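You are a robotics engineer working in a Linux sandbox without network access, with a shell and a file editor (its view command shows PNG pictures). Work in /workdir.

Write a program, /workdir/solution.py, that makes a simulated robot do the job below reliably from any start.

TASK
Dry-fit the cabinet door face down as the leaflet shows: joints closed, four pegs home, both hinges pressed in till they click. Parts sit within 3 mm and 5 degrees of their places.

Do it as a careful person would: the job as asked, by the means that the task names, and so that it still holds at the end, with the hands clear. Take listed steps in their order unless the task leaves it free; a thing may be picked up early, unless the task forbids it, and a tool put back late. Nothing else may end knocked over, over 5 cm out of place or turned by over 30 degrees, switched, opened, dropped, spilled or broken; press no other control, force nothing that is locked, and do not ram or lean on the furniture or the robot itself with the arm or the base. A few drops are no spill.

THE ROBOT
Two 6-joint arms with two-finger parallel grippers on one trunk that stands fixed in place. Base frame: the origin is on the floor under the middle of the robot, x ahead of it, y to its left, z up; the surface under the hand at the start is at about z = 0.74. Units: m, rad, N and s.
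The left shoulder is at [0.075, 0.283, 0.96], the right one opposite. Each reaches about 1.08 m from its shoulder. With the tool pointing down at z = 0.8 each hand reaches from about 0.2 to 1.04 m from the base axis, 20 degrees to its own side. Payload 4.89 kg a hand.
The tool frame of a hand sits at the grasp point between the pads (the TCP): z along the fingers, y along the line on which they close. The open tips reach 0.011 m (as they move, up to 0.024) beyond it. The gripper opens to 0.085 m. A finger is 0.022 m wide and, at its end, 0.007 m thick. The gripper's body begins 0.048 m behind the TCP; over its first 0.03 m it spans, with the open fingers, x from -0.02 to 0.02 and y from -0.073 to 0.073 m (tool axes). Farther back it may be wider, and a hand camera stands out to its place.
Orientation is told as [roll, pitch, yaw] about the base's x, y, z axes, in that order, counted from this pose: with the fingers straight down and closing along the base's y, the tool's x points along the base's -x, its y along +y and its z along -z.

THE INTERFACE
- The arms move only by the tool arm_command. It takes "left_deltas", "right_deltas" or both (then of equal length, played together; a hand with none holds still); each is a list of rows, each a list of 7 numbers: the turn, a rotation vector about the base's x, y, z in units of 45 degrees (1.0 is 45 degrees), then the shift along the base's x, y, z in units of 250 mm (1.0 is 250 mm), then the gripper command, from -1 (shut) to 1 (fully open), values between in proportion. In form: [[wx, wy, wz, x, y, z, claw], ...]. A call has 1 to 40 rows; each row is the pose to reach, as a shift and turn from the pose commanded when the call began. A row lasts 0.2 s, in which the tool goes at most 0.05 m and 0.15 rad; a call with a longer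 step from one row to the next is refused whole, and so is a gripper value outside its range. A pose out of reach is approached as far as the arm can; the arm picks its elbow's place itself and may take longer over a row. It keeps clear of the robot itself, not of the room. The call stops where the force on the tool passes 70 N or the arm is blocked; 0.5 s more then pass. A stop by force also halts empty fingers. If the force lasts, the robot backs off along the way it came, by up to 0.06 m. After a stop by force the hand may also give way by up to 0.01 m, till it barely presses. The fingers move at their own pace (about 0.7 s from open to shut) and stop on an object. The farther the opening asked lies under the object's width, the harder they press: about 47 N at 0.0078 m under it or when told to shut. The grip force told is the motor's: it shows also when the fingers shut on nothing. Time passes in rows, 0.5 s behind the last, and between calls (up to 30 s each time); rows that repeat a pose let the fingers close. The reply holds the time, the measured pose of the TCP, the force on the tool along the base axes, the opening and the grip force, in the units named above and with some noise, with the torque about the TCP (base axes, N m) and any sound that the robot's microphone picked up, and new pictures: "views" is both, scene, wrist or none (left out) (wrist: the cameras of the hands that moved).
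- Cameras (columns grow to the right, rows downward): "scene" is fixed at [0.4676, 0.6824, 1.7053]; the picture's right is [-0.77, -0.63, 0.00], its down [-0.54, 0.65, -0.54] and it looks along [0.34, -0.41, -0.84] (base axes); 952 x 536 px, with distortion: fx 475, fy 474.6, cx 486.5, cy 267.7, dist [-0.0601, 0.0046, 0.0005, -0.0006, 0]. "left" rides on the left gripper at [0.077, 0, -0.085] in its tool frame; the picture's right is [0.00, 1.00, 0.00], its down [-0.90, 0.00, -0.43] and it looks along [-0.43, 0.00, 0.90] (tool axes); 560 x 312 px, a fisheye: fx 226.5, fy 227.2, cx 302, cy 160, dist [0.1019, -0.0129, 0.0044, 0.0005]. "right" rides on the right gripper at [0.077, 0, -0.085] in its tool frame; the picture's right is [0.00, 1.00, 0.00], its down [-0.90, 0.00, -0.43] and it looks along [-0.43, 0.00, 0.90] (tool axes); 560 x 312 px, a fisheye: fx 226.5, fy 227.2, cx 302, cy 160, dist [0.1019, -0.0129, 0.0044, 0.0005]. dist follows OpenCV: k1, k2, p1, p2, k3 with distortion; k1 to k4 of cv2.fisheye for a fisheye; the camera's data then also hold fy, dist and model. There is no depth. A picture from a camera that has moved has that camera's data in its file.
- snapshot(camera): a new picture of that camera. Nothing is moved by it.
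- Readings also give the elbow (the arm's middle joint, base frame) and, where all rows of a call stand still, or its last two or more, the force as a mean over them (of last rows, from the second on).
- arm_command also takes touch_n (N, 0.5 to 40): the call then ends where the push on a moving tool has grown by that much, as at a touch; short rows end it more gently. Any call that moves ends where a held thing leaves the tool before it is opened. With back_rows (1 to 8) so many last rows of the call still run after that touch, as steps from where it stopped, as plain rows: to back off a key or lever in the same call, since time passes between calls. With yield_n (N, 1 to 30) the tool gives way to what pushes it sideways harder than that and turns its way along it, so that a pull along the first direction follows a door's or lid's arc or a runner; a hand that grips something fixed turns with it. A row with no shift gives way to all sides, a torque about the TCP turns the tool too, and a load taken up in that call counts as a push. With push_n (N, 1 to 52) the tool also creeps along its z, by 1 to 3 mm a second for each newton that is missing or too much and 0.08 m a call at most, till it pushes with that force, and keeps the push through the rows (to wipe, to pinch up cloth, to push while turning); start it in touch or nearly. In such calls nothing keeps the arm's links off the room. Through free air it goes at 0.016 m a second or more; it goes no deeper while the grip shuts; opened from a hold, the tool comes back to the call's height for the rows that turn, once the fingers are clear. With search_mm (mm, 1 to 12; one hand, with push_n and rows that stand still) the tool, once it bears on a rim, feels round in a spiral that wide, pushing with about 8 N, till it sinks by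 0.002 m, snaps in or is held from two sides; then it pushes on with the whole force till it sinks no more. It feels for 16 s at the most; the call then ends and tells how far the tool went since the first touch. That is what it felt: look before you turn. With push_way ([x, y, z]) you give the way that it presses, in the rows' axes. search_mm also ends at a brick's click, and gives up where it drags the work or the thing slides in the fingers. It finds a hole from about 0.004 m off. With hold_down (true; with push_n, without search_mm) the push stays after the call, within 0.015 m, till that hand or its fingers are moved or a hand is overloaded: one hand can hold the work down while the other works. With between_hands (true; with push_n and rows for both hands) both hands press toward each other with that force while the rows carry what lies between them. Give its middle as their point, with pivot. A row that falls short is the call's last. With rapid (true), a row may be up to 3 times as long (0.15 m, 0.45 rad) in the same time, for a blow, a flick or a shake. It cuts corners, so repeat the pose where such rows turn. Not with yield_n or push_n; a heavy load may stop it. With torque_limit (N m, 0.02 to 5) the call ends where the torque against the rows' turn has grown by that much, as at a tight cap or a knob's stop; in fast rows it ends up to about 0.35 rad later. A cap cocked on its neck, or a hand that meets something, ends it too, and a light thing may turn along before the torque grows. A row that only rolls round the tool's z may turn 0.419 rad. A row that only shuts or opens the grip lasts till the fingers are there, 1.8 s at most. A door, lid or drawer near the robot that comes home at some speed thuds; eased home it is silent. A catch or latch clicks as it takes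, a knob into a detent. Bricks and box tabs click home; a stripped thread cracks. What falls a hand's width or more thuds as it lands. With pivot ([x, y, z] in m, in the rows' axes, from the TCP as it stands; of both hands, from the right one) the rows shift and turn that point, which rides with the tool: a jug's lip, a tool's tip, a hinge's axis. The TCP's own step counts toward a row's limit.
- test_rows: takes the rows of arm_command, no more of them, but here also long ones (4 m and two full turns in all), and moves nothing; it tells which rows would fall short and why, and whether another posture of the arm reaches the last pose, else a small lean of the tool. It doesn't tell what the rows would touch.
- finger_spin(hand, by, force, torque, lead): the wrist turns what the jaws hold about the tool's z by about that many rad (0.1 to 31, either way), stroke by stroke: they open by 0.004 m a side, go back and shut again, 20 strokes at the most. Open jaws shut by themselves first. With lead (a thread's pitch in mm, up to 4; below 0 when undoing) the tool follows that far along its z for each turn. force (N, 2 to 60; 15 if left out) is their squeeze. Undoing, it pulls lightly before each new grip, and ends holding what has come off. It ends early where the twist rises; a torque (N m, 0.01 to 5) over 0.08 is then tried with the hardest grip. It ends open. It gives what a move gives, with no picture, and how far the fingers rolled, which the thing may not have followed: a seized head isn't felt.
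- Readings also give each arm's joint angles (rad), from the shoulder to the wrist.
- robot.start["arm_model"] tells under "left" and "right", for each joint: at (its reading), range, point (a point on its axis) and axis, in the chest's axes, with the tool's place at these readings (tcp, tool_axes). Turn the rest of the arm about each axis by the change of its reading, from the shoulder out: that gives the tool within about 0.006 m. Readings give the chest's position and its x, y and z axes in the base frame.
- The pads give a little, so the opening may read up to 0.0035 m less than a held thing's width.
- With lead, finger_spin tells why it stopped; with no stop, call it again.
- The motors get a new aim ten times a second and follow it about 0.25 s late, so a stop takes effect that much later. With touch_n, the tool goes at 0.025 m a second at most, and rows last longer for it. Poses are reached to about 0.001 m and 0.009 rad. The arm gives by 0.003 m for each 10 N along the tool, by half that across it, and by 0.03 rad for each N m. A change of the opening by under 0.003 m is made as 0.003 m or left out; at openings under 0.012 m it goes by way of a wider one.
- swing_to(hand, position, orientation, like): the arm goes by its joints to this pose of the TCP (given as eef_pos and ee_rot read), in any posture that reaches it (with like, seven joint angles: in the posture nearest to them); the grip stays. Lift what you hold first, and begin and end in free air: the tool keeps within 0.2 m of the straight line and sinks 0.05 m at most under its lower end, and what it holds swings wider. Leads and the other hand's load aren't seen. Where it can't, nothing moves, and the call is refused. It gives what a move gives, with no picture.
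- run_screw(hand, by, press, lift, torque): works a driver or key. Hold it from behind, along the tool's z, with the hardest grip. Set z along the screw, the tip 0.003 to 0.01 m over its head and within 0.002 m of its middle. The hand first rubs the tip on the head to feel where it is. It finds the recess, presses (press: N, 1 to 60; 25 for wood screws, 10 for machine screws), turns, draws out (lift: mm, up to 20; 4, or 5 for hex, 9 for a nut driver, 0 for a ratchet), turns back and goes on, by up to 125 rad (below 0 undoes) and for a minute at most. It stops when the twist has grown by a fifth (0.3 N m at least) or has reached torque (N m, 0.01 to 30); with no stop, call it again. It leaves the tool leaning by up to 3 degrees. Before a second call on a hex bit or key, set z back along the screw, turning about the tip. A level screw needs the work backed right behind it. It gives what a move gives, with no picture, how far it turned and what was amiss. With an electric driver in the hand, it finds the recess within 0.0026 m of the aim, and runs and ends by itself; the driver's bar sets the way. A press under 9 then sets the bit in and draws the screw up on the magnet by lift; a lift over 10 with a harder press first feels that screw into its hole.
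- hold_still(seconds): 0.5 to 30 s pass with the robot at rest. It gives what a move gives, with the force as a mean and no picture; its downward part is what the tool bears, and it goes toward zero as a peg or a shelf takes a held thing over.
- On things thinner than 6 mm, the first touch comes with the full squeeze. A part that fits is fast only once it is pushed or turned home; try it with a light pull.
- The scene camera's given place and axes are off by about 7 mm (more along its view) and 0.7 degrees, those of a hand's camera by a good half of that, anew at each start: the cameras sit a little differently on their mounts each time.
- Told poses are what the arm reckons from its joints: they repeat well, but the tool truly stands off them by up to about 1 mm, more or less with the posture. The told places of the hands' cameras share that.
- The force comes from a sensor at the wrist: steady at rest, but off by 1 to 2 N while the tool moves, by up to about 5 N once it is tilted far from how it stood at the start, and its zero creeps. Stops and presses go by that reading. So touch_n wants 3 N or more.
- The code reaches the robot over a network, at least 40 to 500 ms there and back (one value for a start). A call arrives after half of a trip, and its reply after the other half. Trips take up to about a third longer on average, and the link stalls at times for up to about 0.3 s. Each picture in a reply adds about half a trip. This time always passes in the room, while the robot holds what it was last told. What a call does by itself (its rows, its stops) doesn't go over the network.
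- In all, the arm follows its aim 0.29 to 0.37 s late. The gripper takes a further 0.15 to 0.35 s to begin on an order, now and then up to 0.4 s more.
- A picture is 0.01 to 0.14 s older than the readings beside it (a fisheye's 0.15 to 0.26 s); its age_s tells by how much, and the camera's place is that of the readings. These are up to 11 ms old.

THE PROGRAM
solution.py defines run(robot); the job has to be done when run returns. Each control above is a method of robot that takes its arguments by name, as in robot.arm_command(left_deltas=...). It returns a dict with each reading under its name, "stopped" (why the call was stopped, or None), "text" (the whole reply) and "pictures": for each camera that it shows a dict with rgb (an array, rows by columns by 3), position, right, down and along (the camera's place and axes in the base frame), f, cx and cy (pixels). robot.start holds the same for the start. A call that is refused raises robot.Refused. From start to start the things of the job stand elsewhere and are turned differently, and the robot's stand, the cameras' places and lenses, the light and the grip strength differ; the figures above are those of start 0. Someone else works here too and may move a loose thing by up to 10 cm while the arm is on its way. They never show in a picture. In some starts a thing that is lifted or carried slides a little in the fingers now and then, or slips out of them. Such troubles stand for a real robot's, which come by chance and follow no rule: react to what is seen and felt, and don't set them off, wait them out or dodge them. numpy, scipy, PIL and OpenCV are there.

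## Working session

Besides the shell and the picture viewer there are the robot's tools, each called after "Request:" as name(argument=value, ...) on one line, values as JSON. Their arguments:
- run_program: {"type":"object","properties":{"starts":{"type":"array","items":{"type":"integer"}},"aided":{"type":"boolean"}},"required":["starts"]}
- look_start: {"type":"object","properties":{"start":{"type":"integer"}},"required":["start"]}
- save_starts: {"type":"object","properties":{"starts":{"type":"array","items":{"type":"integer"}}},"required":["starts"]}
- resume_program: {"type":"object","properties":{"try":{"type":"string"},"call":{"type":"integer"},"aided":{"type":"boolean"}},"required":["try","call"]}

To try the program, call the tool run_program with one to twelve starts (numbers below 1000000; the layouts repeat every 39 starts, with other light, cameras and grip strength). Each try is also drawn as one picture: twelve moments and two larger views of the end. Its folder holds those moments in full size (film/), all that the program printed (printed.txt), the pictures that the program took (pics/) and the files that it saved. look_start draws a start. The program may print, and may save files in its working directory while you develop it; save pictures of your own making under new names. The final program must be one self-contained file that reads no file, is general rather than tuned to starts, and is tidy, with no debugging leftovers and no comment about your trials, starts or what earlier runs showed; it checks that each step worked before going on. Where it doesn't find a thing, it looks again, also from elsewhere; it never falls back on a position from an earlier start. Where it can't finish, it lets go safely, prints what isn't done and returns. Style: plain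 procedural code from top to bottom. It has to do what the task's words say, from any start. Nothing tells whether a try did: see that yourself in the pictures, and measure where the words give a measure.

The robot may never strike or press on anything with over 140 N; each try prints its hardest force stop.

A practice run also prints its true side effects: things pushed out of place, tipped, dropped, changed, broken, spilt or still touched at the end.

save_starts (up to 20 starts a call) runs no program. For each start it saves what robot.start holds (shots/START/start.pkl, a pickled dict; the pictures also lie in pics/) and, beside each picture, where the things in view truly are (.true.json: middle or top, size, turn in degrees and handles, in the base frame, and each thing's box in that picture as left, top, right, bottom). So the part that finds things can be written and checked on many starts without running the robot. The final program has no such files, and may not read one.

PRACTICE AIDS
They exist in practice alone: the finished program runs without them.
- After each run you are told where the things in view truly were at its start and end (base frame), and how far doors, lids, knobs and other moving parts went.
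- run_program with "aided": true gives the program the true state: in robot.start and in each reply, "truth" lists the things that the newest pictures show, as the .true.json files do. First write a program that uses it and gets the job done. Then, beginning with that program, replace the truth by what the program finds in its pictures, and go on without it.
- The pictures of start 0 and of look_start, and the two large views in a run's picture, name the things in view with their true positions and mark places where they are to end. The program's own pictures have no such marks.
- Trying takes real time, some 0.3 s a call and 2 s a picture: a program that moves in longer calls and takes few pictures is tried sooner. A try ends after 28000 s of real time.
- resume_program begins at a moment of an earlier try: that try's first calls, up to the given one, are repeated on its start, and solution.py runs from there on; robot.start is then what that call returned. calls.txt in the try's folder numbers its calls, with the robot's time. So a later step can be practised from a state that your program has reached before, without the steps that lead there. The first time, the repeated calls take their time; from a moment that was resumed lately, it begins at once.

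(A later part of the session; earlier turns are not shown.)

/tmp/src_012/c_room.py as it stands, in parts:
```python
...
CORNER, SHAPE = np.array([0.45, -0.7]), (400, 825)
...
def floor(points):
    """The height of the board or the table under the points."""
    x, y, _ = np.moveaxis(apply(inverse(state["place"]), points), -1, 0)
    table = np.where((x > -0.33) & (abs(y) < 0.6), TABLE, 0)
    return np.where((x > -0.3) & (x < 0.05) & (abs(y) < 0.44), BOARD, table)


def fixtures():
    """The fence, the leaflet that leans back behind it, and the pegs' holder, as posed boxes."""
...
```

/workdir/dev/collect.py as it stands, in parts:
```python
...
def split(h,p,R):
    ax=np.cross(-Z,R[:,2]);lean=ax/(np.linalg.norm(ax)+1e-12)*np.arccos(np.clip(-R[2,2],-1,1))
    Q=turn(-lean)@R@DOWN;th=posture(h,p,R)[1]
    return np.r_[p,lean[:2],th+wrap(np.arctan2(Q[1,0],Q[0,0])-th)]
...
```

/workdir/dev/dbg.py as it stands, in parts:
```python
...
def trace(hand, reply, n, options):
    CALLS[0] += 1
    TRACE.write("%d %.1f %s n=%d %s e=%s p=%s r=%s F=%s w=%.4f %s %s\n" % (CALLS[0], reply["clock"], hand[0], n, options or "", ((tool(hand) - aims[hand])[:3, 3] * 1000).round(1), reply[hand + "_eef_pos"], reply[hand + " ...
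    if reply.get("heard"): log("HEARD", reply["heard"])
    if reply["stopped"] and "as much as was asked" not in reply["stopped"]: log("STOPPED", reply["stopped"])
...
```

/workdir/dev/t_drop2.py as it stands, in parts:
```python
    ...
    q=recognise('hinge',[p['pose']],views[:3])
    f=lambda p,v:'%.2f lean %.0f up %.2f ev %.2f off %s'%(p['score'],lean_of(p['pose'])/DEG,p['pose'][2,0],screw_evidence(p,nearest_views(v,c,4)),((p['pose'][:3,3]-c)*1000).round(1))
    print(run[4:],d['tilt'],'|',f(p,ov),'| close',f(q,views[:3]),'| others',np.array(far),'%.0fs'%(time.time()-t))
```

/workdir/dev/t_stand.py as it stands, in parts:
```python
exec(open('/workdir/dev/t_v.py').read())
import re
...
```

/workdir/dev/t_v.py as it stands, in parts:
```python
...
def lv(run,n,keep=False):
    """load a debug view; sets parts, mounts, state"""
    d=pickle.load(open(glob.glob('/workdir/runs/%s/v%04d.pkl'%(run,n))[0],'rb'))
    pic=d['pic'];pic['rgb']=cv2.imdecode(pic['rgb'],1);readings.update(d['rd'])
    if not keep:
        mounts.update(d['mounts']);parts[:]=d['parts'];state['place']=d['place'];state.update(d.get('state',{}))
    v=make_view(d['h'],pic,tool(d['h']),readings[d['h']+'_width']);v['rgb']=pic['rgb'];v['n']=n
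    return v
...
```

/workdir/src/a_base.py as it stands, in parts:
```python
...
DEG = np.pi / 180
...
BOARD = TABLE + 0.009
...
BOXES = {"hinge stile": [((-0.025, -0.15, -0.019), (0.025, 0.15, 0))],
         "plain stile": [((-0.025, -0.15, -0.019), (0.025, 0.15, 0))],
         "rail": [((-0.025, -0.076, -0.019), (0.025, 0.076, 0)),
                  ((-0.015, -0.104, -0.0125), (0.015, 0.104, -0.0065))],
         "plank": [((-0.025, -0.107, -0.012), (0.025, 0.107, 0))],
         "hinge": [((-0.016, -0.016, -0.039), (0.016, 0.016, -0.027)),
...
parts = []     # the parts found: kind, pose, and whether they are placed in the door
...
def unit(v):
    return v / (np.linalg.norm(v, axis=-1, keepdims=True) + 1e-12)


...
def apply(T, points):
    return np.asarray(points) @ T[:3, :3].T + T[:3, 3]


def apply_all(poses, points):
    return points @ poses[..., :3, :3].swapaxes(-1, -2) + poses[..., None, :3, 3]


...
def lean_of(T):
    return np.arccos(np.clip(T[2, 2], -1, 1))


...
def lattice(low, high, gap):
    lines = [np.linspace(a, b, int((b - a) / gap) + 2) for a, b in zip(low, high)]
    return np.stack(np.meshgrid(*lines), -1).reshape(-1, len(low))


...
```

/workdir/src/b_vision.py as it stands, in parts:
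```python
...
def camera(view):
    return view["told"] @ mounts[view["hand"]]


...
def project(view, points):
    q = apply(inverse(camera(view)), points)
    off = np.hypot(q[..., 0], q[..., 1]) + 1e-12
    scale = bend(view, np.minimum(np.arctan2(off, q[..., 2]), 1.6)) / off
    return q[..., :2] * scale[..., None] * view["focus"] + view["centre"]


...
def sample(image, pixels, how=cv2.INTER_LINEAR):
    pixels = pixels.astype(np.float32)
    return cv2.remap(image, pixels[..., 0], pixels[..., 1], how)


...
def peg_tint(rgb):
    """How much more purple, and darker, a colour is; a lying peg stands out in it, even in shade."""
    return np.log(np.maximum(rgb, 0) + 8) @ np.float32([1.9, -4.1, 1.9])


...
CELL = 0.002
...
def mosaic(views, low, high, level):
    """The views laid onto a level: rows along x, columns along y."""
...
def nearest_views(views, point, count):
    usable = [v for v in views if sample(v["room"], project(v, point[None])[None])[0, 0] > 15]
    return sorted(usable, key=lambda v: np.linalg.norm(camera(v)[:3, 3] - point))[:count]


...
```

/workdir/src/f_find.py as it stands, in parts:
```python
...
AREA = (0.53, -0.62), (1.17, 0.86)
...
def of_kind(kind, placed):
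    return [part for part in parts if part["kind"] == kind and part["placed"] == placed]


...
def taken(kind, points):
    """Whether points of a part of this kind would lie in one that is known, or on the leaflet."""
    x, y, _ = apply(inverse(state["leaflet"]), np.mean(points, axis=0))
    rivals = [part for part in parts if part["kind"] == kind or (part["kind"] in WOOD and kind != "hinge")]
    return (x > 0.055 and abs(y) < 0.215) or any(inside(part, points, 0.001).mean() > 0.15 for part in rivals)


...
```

```bash
cd /workdir; echo 103; grep "^##" runs/014_start103/trace.txt | awk -F'[][ ]' '$3>100 && $3<600' | grep -v "remeasure\|peg\|line up\|hinge" | cut -c1-200; echo 101;  grep "^##" runs/014_start101/trace.txt | awk -F'[][ ]' '$3>125 && $3<360' | grep "plank" | grep -v "remeasure\|peg\|line up\|hinge" | cut -c1-200
```

```text
103
## [101 200s] gap rail [[-0.1, -0.1], [-0.4, -0.6]] door [ 1.3 -0.4  0. ] -0.15deg
## [101 200s] take plank [0.6796 0.2082 0.761 ] yaw 165.8 lean 0.0 left cost 0.8 tool [0.68  0.208 0.772] [  -0.    0. -104.] -> [0.836 0.606 0.763] [  0.   0. 180.] True
## [106 212s] confirm plank 0.99 plank [0.6791 0.2082 0.761 ] yaw 165.8 lean 0.0 moved [-0.5  0.   0. ] 0.04deg
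## [110 219s] INJECT plank 10 13
## [111 222s] STOPPED injected: the held thing left the tool
## [111 222s] TROUBLE a part slipped out of the left hand
## [138 257s] candidates plain stile [(0.99), (0.99), (0.48), (0.4)]
## [138 257s] found plain stile [ 0.7572 -0.3473  0.768 ] yaw -114.2 lean 0.0
## [138 257s] candidates rail [(0.97), (0.43), (0.41), (0.25)]
## [138 257s] found rail [ 0.7356 -0.2203  0.768 ] yaw -90.1 lean 0.0
## [138 257s] candidates plank [(0.99), (0.99), (0.98), (0.61), (0.54), (0.26)]
## [138 257s] found plank [0.6914 0.48   0.761 ] yaw 25.8 lean 0.0
## [138 257s] found plank [0.7193 0.3112 0.761 ] yaw 60.0 lean 0.0
## [138 257s] found plank [0.9202 0.4934 0.761 ] yaw 79.1 lean 0.0
## [138 257s] ==== step rail cpu 141
## [154 313s] take plank [0.7193 0.3112 0.761 ] yaw 60.0 lean 0.0 left cost 0.7 tool [0.719 0.311 0.772] [  0.  -0. 150.] -> [0.836 0.606 0.763] [  0.   0. 180.] True
## [158 321s] confirm plank 0.99 plank [0.7182 0.311  0.761 ] yaw 59.9 lean 0.0 moved [-1.1 -0.2 -0. ] -0.06deg
## [162 328s] STOPPED stopped in row 3 (left hand): the held thing left the tool; the commanded pose is now the measured one
## [162 328s] TROUBLE a part slipped out of the left hand
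## [190 365s] candidates plain stile [(0.93), (0.93), (0.55), (0.36)]
## [190 365s] found plain stile [ 0.757  -0.3474  0.768 ] yaw -114.1 lean 0.0
## [190 365s] candidates rail [(0.94), (0.38), (0.3), (0.26)]
## [190 365s] found rail [ 0.7353 -0.2202  0.768 ] yaw -90.0 lean 0.0
## [190 365s] candidates plank [(0.98), (0.97), (0.97), (0.96), (0.51), (0.26)]
## [190 365s] found plank [0.7188 0.3104 0.761 ] yaw 60.0 lean 0.0
## [190 365s] found plank [0.6912 0.4797 0.761 ] yaw 25.9 lean 0.0
## [190 365s] found plank [0.9203 0.4931 0.761 ] yaw 79.1 lean 0.0
## [190 365s] ==== step rail cpu 223
## [190 365s] take plank [0.7188 0.3104 0.761 ] yaw 60.0 lean 0.0 left cost 0.7 tool [0.719 0.31  0.772] [ -0.   0. 150.] -> [0.819 0.606 0.763] [  0.   0. 180.] True
## [196 407s] confirm plank 0.97 plank [0.7183 0.3107 0.761 ] yaw 60.0 lean 0.0 moved [-0.5  0.2 -0. ] -0.02deg
## [201 416s] STOPPED stopped in row 8 (left hand): the held thing left the tool; the commanded pose is now the measured one
## [201 416s] TROUBLE a part slipped out of the left hand
## [229 455s] candidates plain stile [(0.96), (0.96), (0.64), (0.56)]
## [229 455s] found plain stile [ 0.7572 -0.3476  0.768 ] yaw -114.0 lean 0.0
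## [229 455s] candidates rail [(0.99), (0.58), (0.53), (0.38)]
## [229 455s] found rail [ 0.7353 -0.2205  0.768 ] yaw -90.0 lean 0.0
## [229 455s] candidates plank [(0.99), (0.97), (0.64), (0.5), (0.43), (0.26)]
## [229 455s] found plank [0.7031 0.4693 0.7739] yaw 76.9 lean 3.9
## [229 455s] found plank [0.9204 0.4933 0.761 ] yaw 79.2 lean 0.0
## [255 519s] candidates plain stile [(0.99), (0.99), (0.64), (0.64)]
## [255 519s] found plain stile [ 0.7575 -0.347   0.768 ] yaw -114.2 lean 0.0
## [255 519s] candidates rail [(0.98), (0.58), (0.56), (0.31)]
## [255 519s] found rail [ 0.735  -0.2204  0.768 ] yaw -90.1 lean 0.0
## [255 519s] candidates plank [(0.99), (0.99), (0.63), (0.59), (0.4), (0.25)]
## [255 519s] found plank [0.7032 0.4698 0.7734] yaw 76.8 lean 3.2
## [255 519s] found plank [0.9203 0.4933 0.761 ] yaw 79.1 lean 0.0
## [281 583s] candidates plain stile [(1.0), (1.0), (0.64), (0.57)]
## [281 583s] found plain stile [ 0.7574 -0.347   0.768 ] yaw -114.2 lean 0.0
## [281 583s] candidates rail [(0.97), (0.59), (0.54), (0.24)]
## [281 583s] found rail [ 0.7351 -0.2204  0.768 ] yaw -90.1 lean 0.0
## [281 583s] candidates plank [(0.99), (0.98), (0.63), (0.54), (0.25), (0.24)]
## [281 583s] found plank [0.703  0.4696 0.7749] yaw 76.9 lean 5.9
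## [281 583s] found plank [0.9202 0.4933 0.761 ] yaw 79.1 lean 0.0
## [281 583s] ==== step rail cpu 406
## [281 583s] take rail [ 0.7351 -0.2204  0.768 ] yaw -90.1 lean 0.0 left cost 2.2 tool [ 0.728 -0.22   0.777] [  0.  20. 180.] -> [0.765 0.205 0.777] [ 0. 20. -0.] True
## [287 626s] confirm rail 0.97 rail [ 0.7349 -0.2196  0.768 ] yaw -90.0 lean 0.0 moved [-0.2  0.7  0. ] 0.09deg
## [287 626s] groove 0.3860138440456069
## [300 650s] confirm rail 0.99 rail [0.7575 0.205  0.768 ] yaw 89.9 lean 0.0 moved [-0.4 -0.   0. ] -0.01deg
## [300 650s] groove 0.4203526634043806
## [309 665s] slid rail 0 0 in by 9.5 F [ 0.5  0.1 -0.5]
## [310 670s] slid on, left -0.6 F [-1.3 -0.8 -0.4]
## [312 673s] ==== step rail cpu 408
## [316 677s] gap rail [[-0.3, -0.3], [-0.0, -0.1]] door [ 0.5 -0.4 -0. ] -0.01deg
## [316 677s] ==== step plank cpu 409
## [316 677s] take plank [0.9202 0.4933 0.761 ] yaw -100.9 lean 0.0 left cost 2.1 tool [0.901 0.497 0.772] [  0.  -0. -11.] -> [0.66  0.1   0.772] [  0.   0. -90.] True
## [320 681s] confirm plank 0.99 plank [0.9202 0.4939 0.761 ] yaw -101.0 lean 0.0 moved [-0.   0.6 -0. ] -0.10deg
## [332 703s] confirm plank 0.98 plank [0.6602 0.0808 0.761 ] yaw -0.1 lean 0.0 moved [0.5 1.  0. ] -0.09deg
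## [332 703s] rail ends apart 248.8 [array([-190.5, -123.5,    0. ]), array([-190.4,  125.3,    0. ])]
## [343 718s] confirm plank 0.95 plank [0.6602 0.0809 0.761 ] yaw -0.1 lean 0.0 moved [-0.   0.1  0. ] -0.00deg
## [343 718s] rail ends apart 250.2 [array([-190.7, -124.7,    0. ]), array([-190.4,  125.5,    0. ])]
## [353 738s] slid plank 0 0 in by 9.8 F [-0.2  0.1  2.5]
## [355 748s] slid on, left 17.8 F [ 0.2 -0.1  0.8]
## [361 763s] pushed plank left [ 0.5  0.4 -0. ] 0.10deg F [-0.4 -0.3  0.4]
## [362 764s] ==== step plank cpu 411
## [366 768s] gap plank [[-0.9, -0.1], [-0.6, -0.6]] door [ 0.5 -0.4 -0. ] -0.01deg
## [366 768s] take plank [0.703  0.4696 0.7749] yaw 76.9 lean 5.9 left cost 0.7 tool [0.703 0.469 0.786] [ -6.   1. 167.] -> [0.66  0.08  0.772] [ 0.  0. 90.] True
## [371 777s] confirm plank 0.99 plank [0.7029 0.47   0.7742] yaw 76.8 lean 3.2 moved [-0.2  0.4 -0.6] -0.11deg
## [383 800s] confirm plank 0.93 plank [0.6605 0.0798 0.761 ] yaw 0.2 lean 0.0 moved [ 0.7  0.1 -0. ] 0.16deg
## [383 800s] rail ends apart 249.9 [array([-190.4, -124.8,    0. ]), array([-190.3,  125.1,    0. ])]
## [393 820s] slid plank 0 0 in by 10.1 F [ 0.3  0.2 -0.1]
## [394 825s] slid on, left 17.8 F [0.2 0.2 0.5]
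## [400 840s] pushed plank left [0.7 0.2 0.2] -0.18deg F [-0.6 -0.3  1. ]
## [401 842s] ==== step plank cpu 414
## [405 846s] gap plank [[-0.6, -0.3], [-0.5, -0.5]] door [ 0.5 -0.6 -0. ] 0.02deg
## [405 846s] TROUBLE no plank is to be seen
## [432 881s] candidates plain stile [(0.98), (0.98), (0.58), (0.55)]
## [432 881s] found plain stile [ 0.7571 -0.3476  0.768 ] yaw -114.1 lean 0.0
## [432 881s] candidates plank [(0.98), (0.54), (0.3), (0.21)]
## [432 881s] found plank [0.6913 0.48   0.761 ] yaw 25.9 lean 0.0
## [432 881s] ==== step plank cpu 463
## [432 881s] take plank [0.6913 0.48   0.761 ] yaw 25.9 lean 0.0 left cost 0.7 tool [0.691 0.48  0.772] [  0.   0. 116.] -> [0.66  0.079 0.772] [ 0.  0. 90.] True
## [437 921s] confirm plank 0.98 plank [0.691  0.4805 0.761 ] yaw 25.8 lean 0.0 moved [-0.3  0.5 -0. ] -0.06deg
## [449 943s] confirm plank 0.96 plank [0.6601 0.0791 0.761 ] yaw 0.1 lean 0.0 moved [ 0.4 -0.4  0. ] 0.10deg
## [449 943s] rail ends apart 248.8 [array([-190.5, -123.9,    0. ]), array([-190.1,  124.9,    0. ])]
## [458 956s] confirm plank 0.96 plank [0.6601 0.0791 0.761 ] yaw 0.1 lean 0.0 moved [-0.  -0.1 -0. ] -0.06deg
## [458 956s] rail ends apart 249.1 [array([-190.6, -124.4,    0. ]), array([-190.3,  124.7,    0. ])]
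## [466 974s] slid plank 0 0 in by 0.2 F [0.2 0.3 0.2]
## [474 982s] slid plank 0 -0.0005 in by -1.4 F [1.3 0.  3.6]
## [480 989s] slid plank 0.0007 0 in by 0.3 F [-0.2  0.   3.6]
## [487 997s] slid plank -0.0007 0 in by 0.3 F [-0.3 -0.3  3.4]
## [495 1006s] slid plank 0 0.0006 in by 0.5 F [ 0.1 -0.5 -0.1]
## [503 1016s] slid plank 0.0015 0 in by 0.4 F [ 0.  -0.1  0.3]
## [508 1022s] slid plank -0.0015 0 in by 0.3 F [0.4 0.2 0.7]
## [510 1025s] TROUBLE the plank does not enter its joint
## [538 1063s] candidates plain stile [(0.99), (0.99), (0.56), (0.55)]
## [538 1063s] found plain stile [ 0.757  -0.3473  0.768 ] yaw -114.1 lean 0.0
## [538 1063s] candidates plank [(0.98), (0.63), (0.6), (0.19)]
## [538 1063s] found plank [0.6841 0.0781 0.761 ] yaw -0.1 lean 0.0
## [538 1063s] ==== step plank cpu 509
## [538 1063s] take plank [0.6841 0.0781 0.761 ] yaw -0.1 lean 0.0 left cost 0.4 tool [0.684 0.078 0.772] [ 0. -0. 90.] -> [0.66  0.079 0.772] [ 0.  0. 90.] True
## [543 1102s] confirm plank 0.94 plank [0.6836 0.0778 0.761 ] yaw -0.0 lean 0.0 moved [-0.4 -0.2 -0. ] 0.03deg
## [555 1123s] confirm plank 0.96 plank [0.6601 0.0794 0.761 ] yaw -0.1 lean 0.0 moved [ 0.4 -0.1 -0. ] -0.18deg
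## [555 1123s] rail ends apart 249.2 [array([-190.4, -124.1,    0. ]), array([-190.3,  125.1,    0. ])]
## [562 1141s] slid plank 0 0 in by 9.5 F [ 0.5 -0.3  0.5]
## [563 1143s] slid on, left 17.6 F [ 0.5 -0.5  0. ]
## [569 1158s] pushed plank left [0.8 0.1 0.4] 0.10deg F [-0.1 -0.5  0.9]
## [570 1160s] ==== step plank cpu 511
## [576 1166s] gap plank [[-0.4, -0.3], [-0.5, -0.5]] door [ 0.5 -0.6 -0. ] 0.01deg
## [576 1166s] ==== step plain stile cpu 512
## [576 1166s] take plain stile [ 0.757  -0.3473  0.768 ] yaw -114.1 lean 0.0 right cost 0.8 tool [ 0.757 -0.347  0.774] [ -0.  -0. -24.] -> [0.65  0.079 0.774] [  0.   0. -90.] True
## [581 1175s] confirm plain stile 0.99 plain stile [ 0.7574 -0.3471  0.768 ] yaw -114.2 lean 0.0 moved [0.4 0.2 0. ] -0.08deg
## [594 1202s] confirm plain stile 1.0 plain stile [0.6494 0.0807 0.768 ] yaw -179.7 lean 0.0 moved [-0.3  1.2 -0. ] 0.31deg
## [594 1202s] rail ends apart 249.2 [array([-190.1, -124.6,    0. ]), array([-190.5,  124.6,    0. ])]
101
## [128 293s] confirm plank 0.99 plank [0.712  0.2572 0.761 ] yaw 112.4 lean 0.0 moved [-0.7  0.  -0. ] -0.02deg
## [132 301s] INJECT plank 9 12
## [160 344s] candidates plank [(0.98), (0.96), (0.67), (0.59), (0.45), (0.39)]
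## [160 344s] found plank [0.8305 0.5853 0.7595] yaw 79.7 lean 10.4
## [160 344s] found plank [0.6995 0.4472 0.7739] yaw 5.7 lean 1.1
## [186 415s] candidates plank [(0.97), (0.94), (0.57), (0.45), (0.41), (0.27)]
## [186 415s] found plank [0.8307 0.5851 0.7593] yaw 79.7 lean 10.5
## [186 415s] found plank [0.6996 0.4473 0.7737] yaw 5.6 lean 1.4
## [212 485s] candidates plank [(0.97), (0.94), (0.63), (0.47), (0.41), (0.27)]
## [212 485s] found plank [0.8307 0.5851 0.7591] yaw 79.6 lean 10.2
## [212 485s] found plank [0.6997 0.4475 0.7735] yaw 5.6 lean 0.9
## [247 586s] ==== step plank cpu 361
## [247 586s] take plank [0.6997 0.4475 0.7735] yaw 5.6 lean 0.9 left cost 0.6 tool [0.7   0.448 0.785] [ 1.  0. 96.] -> [0.66  0.13  0.772] [ 0.  0. 90.] True
## [251 593s] confirm plank 0.99 plank [0.699  0.4474 0.7756] yaw 5.6 lean 3.0 moved [-0.6 -0.   2.1] 0.07deg
## [263 618s] confirm plank 0.95 plank [0.6608 0.1294 0.761 ] yaw 0.4 lean 0.0 moved [ 0.5 -0.4  0. ] 0.25deg
## [273 640s] slid plank 0 0 in by 10.5 F [-1.   0.8 -0.9]
## [281 666s] pushed plank left [ 0.5  0.1 -0.2] 0.03deg F [-1.1  0.5 -0.2]
## [282 668s] ==== step plank cpu 363
## [286 672s] gap plank [[-0.1, -0.0], [0.2, 0.2]] door [0.6 0.2 0. ] -0.01deg
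## [286 672s] take plank [0.8307 0.5851 0.7591] yaw 79.6 lean 10.2 left cost 0.9 tool [0.831 0.587 0.77 ] [ 10.   2. 170.] -> [0.66  0.13  0.772] [ 0.  0. 90.] True
## [291 682s] confirm plank 0.99 plank [0.8305 0.5856 0.7588] yaw 79.7 lean 10.9 moved [-0.1  0.6 -0.3] 0.06deg
## [303 708s] confirm plank 0.95 plank [0.6604 0.1303 0.761 ] yaw 0.0 lean 0.0 moved [0.1 0.3 0. ] -0.06deg
## [310 728s] slid plank 0 0 in by 9.7 F [-1.1  1.  -1.2]
## [317 749s] pushed plank left [0.5 0.1 0.6] 0.03deg F [-1.6  0.2 -0.2]
## [318 751s] ==== step plank cpu 365
## [322 756s] gap plank [[-0.2, -0.1], [0.3, 0.3]] door [0.4 0.3 0. ] -0.04deg
## [322 756s] TROUBLE no plank is to be seen
## [349 796s] candidates plank [(0.98), (0.67), (0.59), (0.54)]
## [349 796s] found plank [0.7178 0.46   0.761 ] yaw 68.4 lean 0.0
## [349 796s] ==== step plank cpu 424
## [349 796s] take plank [0.7178 0.46   0.761 ] yaw 68.4 lean 0.0 left cost 0.7 tool [0.718 0.46  0.772] [ -0.   0. 158.] -> [0.66  0.13  0.772] [ 0.  0. 90.] True
## [355 839s] confirm plank 0.98 plank [0.7174 0.4599 0.761 ] yaw 68.3 lean 0.0 moved [-0.3 -0.1  0. ] -0.08deg
```

```bash
cd /workdir; awk '/^(89[0-9]|9[0-4][0-9]) |\[(89[0-9]|9[0-4][0-9]) /' runs/014_start101/trace.txt | cut -c1-210 | tail -52
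```

```text
## [898 1948s] press [0.9008 0.0599 0.8033] F [-1.3  0.6 10.4] 
899 1949.0 l n=3  e=[ 0.7 -0.5 10.5] p=[0.9007, 0.0599, 0.8032] r=[-0.005, -0.438, 0.002] F=[-0.2, -0.2, 16.7] w=0.0182  
## [899 1949s] press [0.9007 0.0599 0.8032] F [-0.2 -0.2 16.7] 
900 1950.5 l n=3  e=[ 0.5 -0.4 14.3] p=[0.9004, 0.06, 0.802] r=[-0.003, -0.44, 0.0] F=[-2.1, 1.1, 23.6] w=0.0182  snap
## [900 1950s] HEARD snap
## [900 1950s] press [0.9004 0.06   0.802 ] F [-2.1  1.1 23.6] snap
## [900 1950s] hinge at [-0.4 -0.1  0.5] -0.15deg True
901 1951.9 l n=2  e=[0.2 0.  0.1] p=[0.9006, 0.06, 0.8021] r=[-0.003, -0.436, 0.0] F=[0.4, -0.5, 1.3] w=0.0182  
902 1953.6 l n=2  e=[ 0.2 -0.1  0. ] p=[0.9006, 0.0599, 0.802] r=[-0.003, -0.436, -0.002] F=[-0.2, -0.1, 0.4] w=0.0287  
903 1955.1 l n=3  e=[ 0.5  0.4 -1. ] p=[0.8711, 0.0606, 0.8643] r=[-0.003, -0.438, -0.002] F=[0.4, -0.2, -0.1] w=0.0287  
## [904 1955s] ==== step hinge cpu 638
## [904 1955s] take hinge [0.9489 0.4578 0.761 ] yaw -46.0 lean 104.0 left cost 3.5 tool [0.943 0.464 0.776] [  0.  52. 134.] -> [0.638 0.477 0.792] [ -0. -52. -30.] False
905 1966.0 l n=20  e=[ 0.6  0.4 -0.5] p=[0.9084, 0.5734, 0.8598] r=[-0.171, 0.87, 2.136] F=[0.4, 0.6, -0.2] w=0.0320  
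906 1968.0 l n=6  e=[ 0.7  0.4 -0.3] p=[0.9845, 0.6019, 0.8311] r=[-0.009, 0.911, 2.335] F=[0.5, 1.1, -0.3] w=0.0320  
908 1971.0 l n=8  e=[ 0.7 -0.3 -0.3] p=[0.8048, 0.4274, 0.8311] r=[-0.003, 0.913, 2.339] F=[0.4, 1.4, -0.6] w=0.0320  
910 1973.4 l n=5  e=[ 0.5  0.1 -0.7] p=[0.8944, 0.5147, 0.8307] r=[-0.003, 0.913, 2.339] F=[0.2, 0.8, -0.7] w=0.0320  
## [911 1973s] confirm hinge 0.98 hinge [0.9481 0.4583 0.7584] yaw -44.3 lean 96.6 moved [-0.8  0.5 -2.6] 1.38deg
## [911 1973s] take hinge [0.9481 0.4583 0.7584] yaw -44.3 lean 96.6 left cost 3.5 tool [0.944 0.463 0.774] [ -5. -44. -41.] -> [0.638 0.477 0.792] [  0.  52. 150.] False
912 1985.2 l n=20  e=[ 0.9 -0.6 -0.9] p=[0.8322, 0.44, 0.8453] r=[-0.604, -0.567, 0.072] F=[0.8, 1.2, -0.4] w=0.0320  
913 1987.5 l n=7  e=[ 0.3 -0.4 -0.5] p=[0.8151, 0.4207, 0.8457] r=[-0.092, -0.771, -0.712] F=[0.4, 1.1, -0.7] w=0.0320  
915 1990.6 l n=9  e=[ 0.7 -0.2 -0.7] p=[0.9899, 0.5994, 0.8297] r=[-0.092, -0.771, -0.71] F=[0.2, 0.5, 0.1] w=0.0320  
917 1993.1 l n=6  e=[ 0.1 -0.1 -0.2] p=[0.9021, 0.5102, 0.8381] r=[-0.092, -0.771, -0.71] F=[0.8, 0.9, -0.3] w=0.0320  
## [918 1993s] confirm hinge 0.95 hinge [0.9484 0.4573 0.7597] yaw -45.8 lean 100.2 moved [ 0.3 -1.   1.3] -1.13deg
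919 1996.0 l n=3  e=[ 0.9 -0.6  0.1] p=[0.9328, 0.4798, 0.7936] r=[-0.182, -0.829, -0.67] F=[0.1, 1.4, -0.9] w=0.0320  
920 1998.4 l n=8 {'touch_n': 7} e=[ 0.3 -0.4 -0.6] p=[0.9451, 0.4634, 0.7745] r=[-0.194, -0.829, -0.66] F=[-0.2, 1.3, -0.8] w=0.0320  
921 2000.1 l n=2  e=[ 0.2 -0.2 -0.4] p=[0.945, 0.4636, 0.7747] r=[-0.193, -0.831, -0.658] F=[-0.1, 1.9, 1.1] w=0.0182  
922 2001.6 l n=3  e=[ 0.4 -0.3 -0.6] p=[0.9452, 0.4635, 0.8045] r=[-0.194, -0.829, -0.66] F=[0.0, 0.9, -1.8] w=0.0182  
923 2006.8 l n=21  e=[ 0.5 -0.4 -0.8] p=[0.7097, 0.4737, 0.8163] r=[-0.67, 0.642, 1.611] F=[0.6, 0.7, -0.6] w=0.0182  
924 2009.4 l n=8  e=[ 0.4 -0.2 -0.4] p=[0.639, 0.477, 0.8167] r=[-0.009, 0.914, 2.616] F=[0.5, 0.3, -0.8] w=0.0182  
926 2012.4 l n=9 {'touch_n': 5} e=[ 1.1  0.  -0.1] p=[0.6397, 0.4772, 0.792] r=[-0.01, 0.914, 2.615] F=[0.1, -0.1, -0.5] w=0.0182  
927 2014.1 l n=2  e=[ 1.   0.  -0.2] p=[0.6396, 0.4772, 0.7919] r=[-0.009, 0.914, 2.615] F=[0.0, 0.0, 0.2] w=0.0287  
928 2015.6 l n=3  e=[ 0.7  0.2 -1. ] p=[0.5914, 0.505, 0.834] r=[-0.01, 0.914, 2.615] F=[0.4, 0.0, -0.5] w=0.0287  
929 2021.1 l n=21  e=[ 1.2  0.2 -0.6] p=[0.8747, 0.1835, 0.8444] r=[-0.059, -0.058, 0.241] F=[-1.1, 0.8, -0.3] w=0.0851  
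930 2022.8 l n=4  e=[ 0.5 -0.3 -1. ] p=[0.9023, 0.1508, 0.844] r=[-0.007, 0.007, 0.0] F=[-0.5, 0.8, -0.7] w=0.0851  
932 2025.0 l n=4  e=[ 0.7 -0.  -0.4] p=[0.9024, 0.2001, 0.8446] r=[-0.007, 0.007, 0.0] F=[-0.8, 0.0, -0.8] w=0.0851  
## [933 2025s] remeasure hinge stile 0.95 158 moved [-0.2 -0.2  0. ] -0.10deg
## [933 2025s] take hinge [0.6525 0.4691 0.788 ] yaw 150.0 lean 0.0 left cost 0.7 tool [0.654 0.468 0.795] [  0. -25. 150.] -> [0.901 0.2   0.802] [  0. -25.   0.] True
934 2030.5 l n=20  e=[ 0.4  0.  -0.3] p=[0.764, 0.5237, 0.8745] r=[0.103, -0.379, 2.347] F=[-0.6, 0.0, -1.5] w=0.0314  
935 2032.2 l n=4  e=[ 1.  -0.1 -0.3] p=[0.75, 0.5576, 0.876] r=[-0.002, -0.431, 2.62] F=[-0.3, 0.2, -1.8] w=0.0314  
937 2035.1 l n=8  e=[ 0.4 -0.1 -0.1] p=[0.6244, 0.3411, 0.8762] r=[-0.002, -0.431, 2.62] F=[-0.5, 0.8, -1.9] w=0.0314  
939 2037.4 l n=5  e=[ 0.8  0.2 -0.4] p=[0.6873, 0.4497, 0.8759] r=[-0.002, -0.431, 2.62] F=[-0.8, 0.2, -1.9] w=0.0314  
## [940 2037s] confirm hinge 0.93 hinge [0.654  0.4691 0.788 ] yaw 150.2 lean 0.0 moved [ 1.5  0.  -0. ] 0.23deg
941 2039.3 l n=3  e=[ 0.7 -0.2 -0.5] p=[0.6661, 0.4624, 0.8196] r=[-0.002, -0.431, 2.62] F=[-0.6, 0.8, -1.6] w=0.0314  
942 2041.6 l n=7 {'touch_n': 7} e=[ 0.1 -0.1 -0.8] p=[0.6552, 0.4684, 0.794] r=[-0.002, -0.431, 2.62] F=[-0.3, 0.7, -1.4] w=0.0314  
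943 2043.2 l n=2  e=[ 0.1 -0.3 -0.7] p=[0.6552, 0.4682, 0.7941] r=[-0.002, -0.431, 2.62] F=[-0.1, 0.3, -1.1] w=0.0182  
944 2044.7 l n=3  e=[ 0.3 -0.1 -0.7] p=[0.6554, 0.4684, 0.8241] r=[-0.002, -0.431, 2.62] F=[-0.8, 0.6, -3.0] w=0.0182  
945 2050.2 l n=23  e=[0. 0. 0.] p=[0.8076, 0.225, 0.8358] r=[-0.07, -0.346, 0.258] F=[-1.1, 0.5, 0.2] w=0.0000 stopped in row 23 (left hand): the held thing left the tool; the commanded pose is now the measured
## [945 2050s] STOPPED stopped in row 23 (left hand): the held thing left the tool; the commanded pose is now the measured one
## [945 2050s] TROUBLE a part slipped out of the left hand
946 2051.8 l n=2  e=[ 0.1 -0.3 -0.4] p=[0.8077, 0.2247, 0.8354] r=[-0.071, -0.347, 0.258] F=[-0.3, 0.2, 0.2] w=0.0109  
947 2053.3 l n=3  e=[-0.4  0.1 -0.3] p=[0.7831, 0.2238, 0.9012] r=[-0.071, -0.347, 0.258] F=[-0.6, -0.2, 0.1] w=0.0109  
948 2057.1 l n=15  e=[0.1 0.2 0.1] p=[0.6601, 0.6602, 1.0201] r=[-0.002, 0.0, -0.002] F=[-0.4, 0.4, -0.7] w=0.0851  
```

```bash
cd /workdir; cp -r src /tmp/src_014; cat dev/sub.py; cat > dev/surveys.py <<'E'
"""list the surveys of the runs: (run, call of the log line, view numbers)"""
import glob,re
def surveys(pattern):
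    out=[]
    for f in sorted(glob.glob('/workdir/runs/%s/trace.txt'%pattern)):
        run=f.split('/')[-2];high=[];seen=set();ns=set(int(p[-8:-4]) for p in glob.glob(f[:-9]+'v*.pkl'))
        for l in open(f):
            if l[0]!='#':
                m=re.match(r'(\d+) .*p=\[(.*?)\]',l);p=[float(x) for x in m[2].split(',')]
                if abs(p[2]-1.02)<0.003 and int(m[1])+1 in ns: high.append(int(m[1])+1)
            elif 'candidates' in l:
                n=int(l.split('[')[1].split()[0])
                if n not in seen: seen.add(n);out.append((run,n,high[-12:]))
    return out
if __name__=='__main__':
    for s in surveys('01[124]*'): print(s[0],s[1],s[2][0],len(s[2]),end=' | ')
E
python3 dev/surveys.py | tr '|' '\n' | wc -l; awk '/^(46[4-9]|47[0-6]) /' runs/014_start101/trace.txt | cut -c1-150
```

```text
def sub(f,*pairs):
    f='/workdir/src/'+f;s=open(f).read()
    for a,b in pairs:
        if isinstance(a,tuple):
            i=s.index(a[0]);j=s.index(a[1],i) if a[1] else len(s);s=s[:i]+b+s[j:]
        else:
            assert s.count(a)==1,(f,a,s.count(a));s=s.replace(a,b)
    open(f,'w').write(s)
288
465 1062.0 r n=4 {'touch_n': 6} e=[-0.4  0.5 -0.2] p=[0.8835, 0.0043, 0.8224] r=[0.002, -0.17, 0.527] F=[-1.0, 0.0, 0.7] w=0.0079  
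466 1063.0 r n=1  e=[ 0.2  0.3 -0.3] p=[0.8845, 0.0038, 0.8224] r=[0.002, -0.17, 0.527] F=[-1.1, 0.4, 0.6] w=0.0079  
467 1064.1 r n=1  e=[ 0.4  0.3 -0.4] p=[0.8845, 0.0038, 0.8225] r=[0.002, -0.17, 0.527] F=[-1.0, 0.3, 1.0] w=0.0079  
468 1065.2 r n=1  e=[ 0.7  0.3 -0.5] p=[0.8845, 0.0038, 0.8225] r=[0.002, -0.169, 0.529] F=[-1.2, 0.4, 0.7] w=0.0079  
469 1068.7 r n=13 {'touch_n': 5} e=[ 0.   0.2 -0.6] p=[0.8838, 0.0037, 0.8124] r=[0.002, -0.169, 0.529] F=[-0.9, 0.2, 0.8] w=0.0079  
470 1070.2 r n=3  e=[ 0.1  0.3 -0.3] p=[0.8838, 0.0038, 0.8077] r=[0.002, -0.169, 0.529] F=[-1.2, 0.1, 0.8] w=0.0079  
471 1071.6 r n=3  e=[ 0.1  0.3 -0.1] p=[0.8837, 0.0038, 0.8029] r=[0.002, -0.169, 0.529] F=[-0.7, -0.1, 0.5] w=0.0079  
472 1073.1 r n=3  e=[0.2 0.3 4.7] p=[0.8837, 0.0038, 0.8027] r=[0.002, -0.171, 0.529] F=[-2.7, -0.8, 8.8] w=0.0079  
473 1074.3 r n=2  e=[0.4 0.5 6.8] p=[0.8836, 0.0039, 0.8027] r=[0.0, -0.175, 0.529] F=[-1.3, -1.6, 12.1] w=0.0079  
474 1075.6 r n=2  e=[0.5 0.4 8.8] p=[0.8836, 0.0037, 0.8027] r=[0.002, -0.176, 0.529] F=[-1.9, 0.4, 15.1] w=0.0079  
475 1076.7 r n=1  e=[0.1 0.1 0. ] p=[0.8837, 0.0038, 0.8027] r=[0.002, -0.173, 0.536] F=[-0.7, 0.0, 1.4] w=0.0079  
476 1078.3 r n=2  e=[0.  0.1 0. ] p=[0.8836, 0.0038, 0.8027] r=[0.001, -0.173, 0.538] F=[-1.2, -0.1, 0.6] w=0.0185  
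```

```bash
cd /workdir; cat > dev/p_peg.py <<'E'
exec(open('/workdir/dev/t_v.py').read())
import time
sys.path.insert(0,'/workdir/dev')
from surveys import surveys
def height_map(without=None, more=()):
    boxes = [(part["pose"], box) for part in parts if part is not without for box in BOXES[part["kind"]]]
    solids = [apply(T, lattice(*box, 1)) for T, box in boxes + fixtures() + list(more)]
    top = floor(np.r_[CORNER, 0] + CELL * np.indices((*SHAPE, 1))[..., 0].transpose(1, 2, 0)).astype(np.float32)
    for corners in sorted(solids, key=lambda c: c[:, 2].max()):
        cells = np.rint((corners[:, :2] - CORNER) / CELL).astype(np.int32)
        cv2.fillConvexPoly(top, cv2.convexHull(cells[:, ::-1].copy()), corners[:, 2].max())
    return top
def cell_of(points):
    cell = np.clip(np.rint((points[..., :2] - CORNER) / CELL).astype(int), 0, np.subtract(SHAPE, 1))
    return cell[..., 0], cell[..., 1]
AXIS = np.outer([-0.016, -0.008, 0, 0.008, 0.016, -0.0245, 0.0245], Z)
def peg_evidence(poses, views, top):
    points, total, count = apply_all(poses, AXIS), 0, 0
    for view in views:
        if 'tint' not in view: view['tint']=peg_tint(view['image'])
        ray = unit(camera(view)[:3, 3] - points)
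        across = np.cross(poses[:, None, :3, 2], ray)
        pixels = [project(view, points + side * 0.0085 * unit(across)) for side in (0, -1, 1)]
        on, left, right = (sample(view["tint"], p) for p in pixels)
        seen = (sample(view["room"], pixels[0]) > 3) * np.ones(1)
        for up in (0.003, 0.01, 0.02):
            above = points + ray * up / ray[..., 2:]
            seen *= above[..., 2] > top[cell_of(above)]
        seen[:, 5:] *= np.linalg.norm(across[:, 5:], axis=2) > 0.5
        total = total + seen * np.clip((on - 0.5 * (left + right) - 0.3 * abs(left - right)) / 0.3, -0.5, 1)
        count = count + seen
    profile = total / (count + 0.3)
    return (total[:, :5].sum(1) / (count[:, :5].sum(1) + 2) + np.sort(np.where(count[:, :5] > 0, profile[:, :5], 1), axis=1)[:, 0]) / 2 * 1.0 - 0.35 * np.maximum(0, profile[:, 5:]).sum(1)
def peg_poses(spec, top):
    x, y, yaw, lean = spec.T
    poses = np.tile(np.eye(4), (len(spec), 1, 1))
    poses[:, :3, :3] = Rotation.from_euler("yz", np.c_[-lean, yaw]).as_matrix()
    poses[:, :2, 3] = spec[:, :2]
    points = apply_all(poses, np.outer(np.linspace(-0.02, 0.02, 11), Z))
    poses[:, 2, 3] = (top[cell_of(points)] - points[..., 2]).max(1) + 0.004 * np.sin(lean)
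    return poses
def locate_peg(x, y, views, top):
    views = nearest_views(views, np.array([x, y, BOARD]), 5)
    if not views: return None
    rng = np.random.default_rng(0); found=[]
    for lean, count, free in ((0, 400, 0), (90, 1500, 0), (55, 1500, 1)):
        spec = [x, y, 0, lean * DEG] + rng.uniform(-1, 1, (count, 4)) * [0.016, 0.016, np.pi * (lean > 0), 0.5 * free]
        for scale in (1, 0.5, 0.25, 0.12, 0):
            score = peg_evidence(peg_poses(spec, top), views, top)
            best = spec[np.argsort(-score)[:6]]
            spec = np.vstack([best, np.repeat(best, 25, 0) + scale * rng.normal(size=(150, 4)) * [0.004, 0.004, 0.25 * (lean > 0), 0.2 * free]])
        found.append((score.max() - 0.1 * free, peg_poses(best[:1], top)[0]))
    return found
def spot_pegs2(views, top):
    out=[]
    best=None
    for level in (0.004, 0.024):
        t = cv2.GaussianBlur(peg_tint(mosaic(views, *AREA, BOARD + level)), (0, 0), 1)
        hat = cv2.morphologyEx(t, cv2.MORPH_TOPHAT, np.ones((9, 9)))
        hat = cv2.GaussianBlur(hat, (0, 0), 1.5)
        best = hat if best is None else np.maximum(best, hat)
    i, j = np.nonzero((best == cv2.dilate(best, np.ones((15, 15)))) & (best > 0.03))
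    o=np.argsort(-best[i,j])
    return np.c_[AREA[0][0] + i * CELL, AREA[0][1] + j * CELL, best[i,j]][o]
if __name__=='__main__':
  for run,n,ns in surveys('01[124]*'):
    if '%s:%d'%(run[-3:].lstrip('t'),n) not in sys.argv[1:]: continue
    vs=[lv(run,k) for k in ns]
    parts[:]=[p for p in parts if p['placed'] or p['kind']!='peg']
    t0=time.time();top=cv2.erode(height_map(),np.ones((3,3)));c=spot_pegs2(vs,top);t1=time.time()
    c=[p for p in c if floor(np.array([p[0],p[1],0]))>0.5 and not taken('peg',[(p[0],p[1],BOARD+0.023)]) and top[cell_of(p)]<BOARD+0.022]
    res=[]
    for k,p in enumerate(c[:40]):
        f=locate_peg(p[0],p[1],vs,top)
        if f: s,T=max(f,key=lambda a:a[0]);res.append((s,k,p[2],T,[round(a[0],2) for a in f]))
    print(run,n,'placed pegs',len(of_kind('peg',True)),len(c),'t %.1f %.1f'%(t1-t0,time.time()-t1))
    for s,k,h,T,al in sorted(res,key=lambda r:-r[0])[:6]: print('   %.2f rank %d hat %.2f'%(s,k,h),T[:3,3],'lean %.0f'%(lean_of(T)/DEG),[float(a) for a in al])
E
python3 dev/p_peg.py 101:583 101:633 101:677 103:776 103:820 111:628 107:335 107:336 2>&1 | cut -c1-150
```

```text
014_start101 583 placed pegs 3 84 t 1.0 4.6
   0.80 rank 0 hat 0.22 [ 0.692  -0.1407  0.753 ] lean 90 [0.14, 0.8, 0.7]
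   0.50 rank 1 hat 0.17 [ 0.9477 -0.0177  0.744 ] lean 90 [0.02, 0.5, 0.33]
   0.50 rank 2 hat 0.14 [0.9466 0.0658 0.753 ] lean 90 [-0.06, 0.5, 0.4]
   0.50 rank 3 hat 0.12 [0.9466 0.1738 0.753 ] lean 90 [-0.0, 0.5, 0.4]
   0.50 rank 4 hat 0.12 [0.9466 0.1138 0.753 ] lean 90 [-0.01, 0.5, 0.4]
   0.50 rank 5 hat 0.12 [0.9458 0.2324 0.753 ] lean 90 [-0.04, 0.5, 0.4]
014_start101 633 placed pegs 3 85 t 1.0 4.7
   0.54 rank 0 hat 0.20 [ 0.6941 -0.0508  0.753 ] lean 90 [0.23, 0.54, 0.45]
   0.50 rank 1 hat 0.16 [0.9465 0.1849 0.753 ] lean 90 [0.03, 0.5, 0.4]
   0.50 rank 2 hat 0.15 [1.0985 0.3588 1.024 ] lean 90 [0.01, 0.5, 0.4]
   0.50 rank 3 hat 0.14 [0.9465 0.1589 0.753 ] lean 90 [0.0, 0.5, 0.4]
   0.50 rank 4 hat 0.14 [0.9438 0.0156 0.753 ] lean 90 [0.0, 0.5, 0.4]
   0.50 rank 5 hat 0.13 [0.9481 0.278  0.744 ] lean 90 [0.05, 0.5, 0.28]
014_start101 677 placed pegs 3 82 t 1.0 4.5
   0.69 rank 0 hat 0.22 [ 0.6953 -0.0503  0.753 ] lean 90 [0.17, 0.69, 0.59]
   0.69 rank 2 hat 0.19 [ 0.6952 -0.0501  0.753 ] lean 90 [0.17, 0.69, 0.59]
   0.50 rank 3 hat 0.13 [0.9479 0.3012 0.744 ] lean 90 [-0.02, 0.5, 0.24]
   0.50 rank 4 hat 0.13 [0.9442 0.2441 0.753 ] lean 90 [-0.0, 0.5, 0.4]
   0.50 rank 5 hat 0.12 [0.9474 0.1484 0.753 ] lean 90 [0.01, 0.5, 0.4]
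   0.50 rank 6 hat 0.12 [0.9465 0.097  0.753 ] lean 90 [-0.02, 0.5, 0.4]
014_start103 776 placed pegs 3 104 t 0.9 4.7
   0.54 rank 1 hat 0.16 [ 0.7426 -0.0765  0.769 ] lean 0 [0.54, 0.25, 0.43]
   0.50 rank 5 hat 0.09 [0.944  0.2036 0.753 ] lean 90 [-0.03, 0.5, -0.06]
   0.50 rank 17 hat 0.08 [ 0.9179 -0.2155  0.753 ] lean 90 [0.01, 0.5, 0.11]
   0.50 rank 20 hat 0.08 [0.9483 0.0635 0.744 ] lean 90 [-0.0, 0.5, 0.4]
   0.50 rank 27 hat 0.07 [ 0.9442 -0.0356  0.753 ] lean 90 [-0.02, 0.5, 0.4]
   0.50 rank 32 hat 0.07 [ 0.9433 -0.043   0.753 ] lean 90 [-0.01, 0.5, 0.05]
014_start103 820 placed pegs 3 97 t 0.8 4.3
   0.60 rank 1 hat 0.15 [ 0.7433 -0.0769  0.769 ] lean 0 [0.6, 0.3, 0.22]
   0.50 rank 21 hat 0.08 [ 0.9478 -0.0464  0.744 ] lean 90 [-0.02, 0.5, 0.09]
   0.50 rank 22 hat 0.08 [0.9441 0.0056 0.753 ] lean 90 [-0.0, 0.5, 0.4]
   0.50 rank 23 hat 0.08 [ 0.948  -0.2224  0.744 ] lean 90 [0.02, 0.5, 0.1]
   0.50 rank 31 hat 0.08 [0.9442 0.1024 0.753 ] lean 90 [-0.02, 0.5, 0.4]
   0.50 rank 32 hat 0.08 [0.9443 0.129  0.753 ] lean 90 [-0.0, 0.5, 0.4]
014_start107 335 placed pegs 0 93 t 0.8 4.9
   0.58 rank 4 hat 0.16 [0.8969 0.0114 0.769 ] lean 0 [0.58, 0.29, 0.49]
   0.50 rank 0 hat 0.20 [ 0.918  -0.0584  0.753 ] lean 90 [0.37, 0.5, 0.29]
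   0.50 rank 1 hat 0.19 [ 0.9179 -0.1141  0.753 ] lean 90 [0.34, 0.5, 0.25]
   0.50 rank 3 hat 0.17 [0.9651 0.6071 0.76  ] lean 0 [0.5, 0.23, 0.2]
   0.50 rank 9 hat 0.10 [0.9439 0.1912 0.753 ] lean 90 [0.0, 0.5, 0.03]
   0.50 rank 24 hat 0.08 [0.9441 0.0636 0.753 ] lean 90 [-0.03, 0.5, 0.11]
014_start111 628 placed pegs 2 216 t 0.8 4.3
   0.71 rank 2 hat 0.21 [ 0.6356 -0.0313  0.753 ] lean 90 [0.08, 0.71, 0.63]
   0.65 rank 0 hat 0.24 [0.6167 0.0299 0.753 ] lean 90 [0.07, 0.65, 0.54]
   0.61 rank 3 hat 0.21 [ 0.636  -0.0314  0.753 ] lean 90 [0.09, 0.61, 0.52]
   0.50 rank 4 hat 0.18 [ 0.9182 -0.0971  0.753 ] lean 90 [0.06, 0.5, 0.17]
   0.50 rank 5 hat 0.17 [0.9465 0.201  0.753 ] lean 90 [0.05, 0.5, 0.4]
   0.50 rank 6 hat 0.17 [0.9468 0.2347 0.753 ] lean 90 [0.08, 0.5, 0.4]
```

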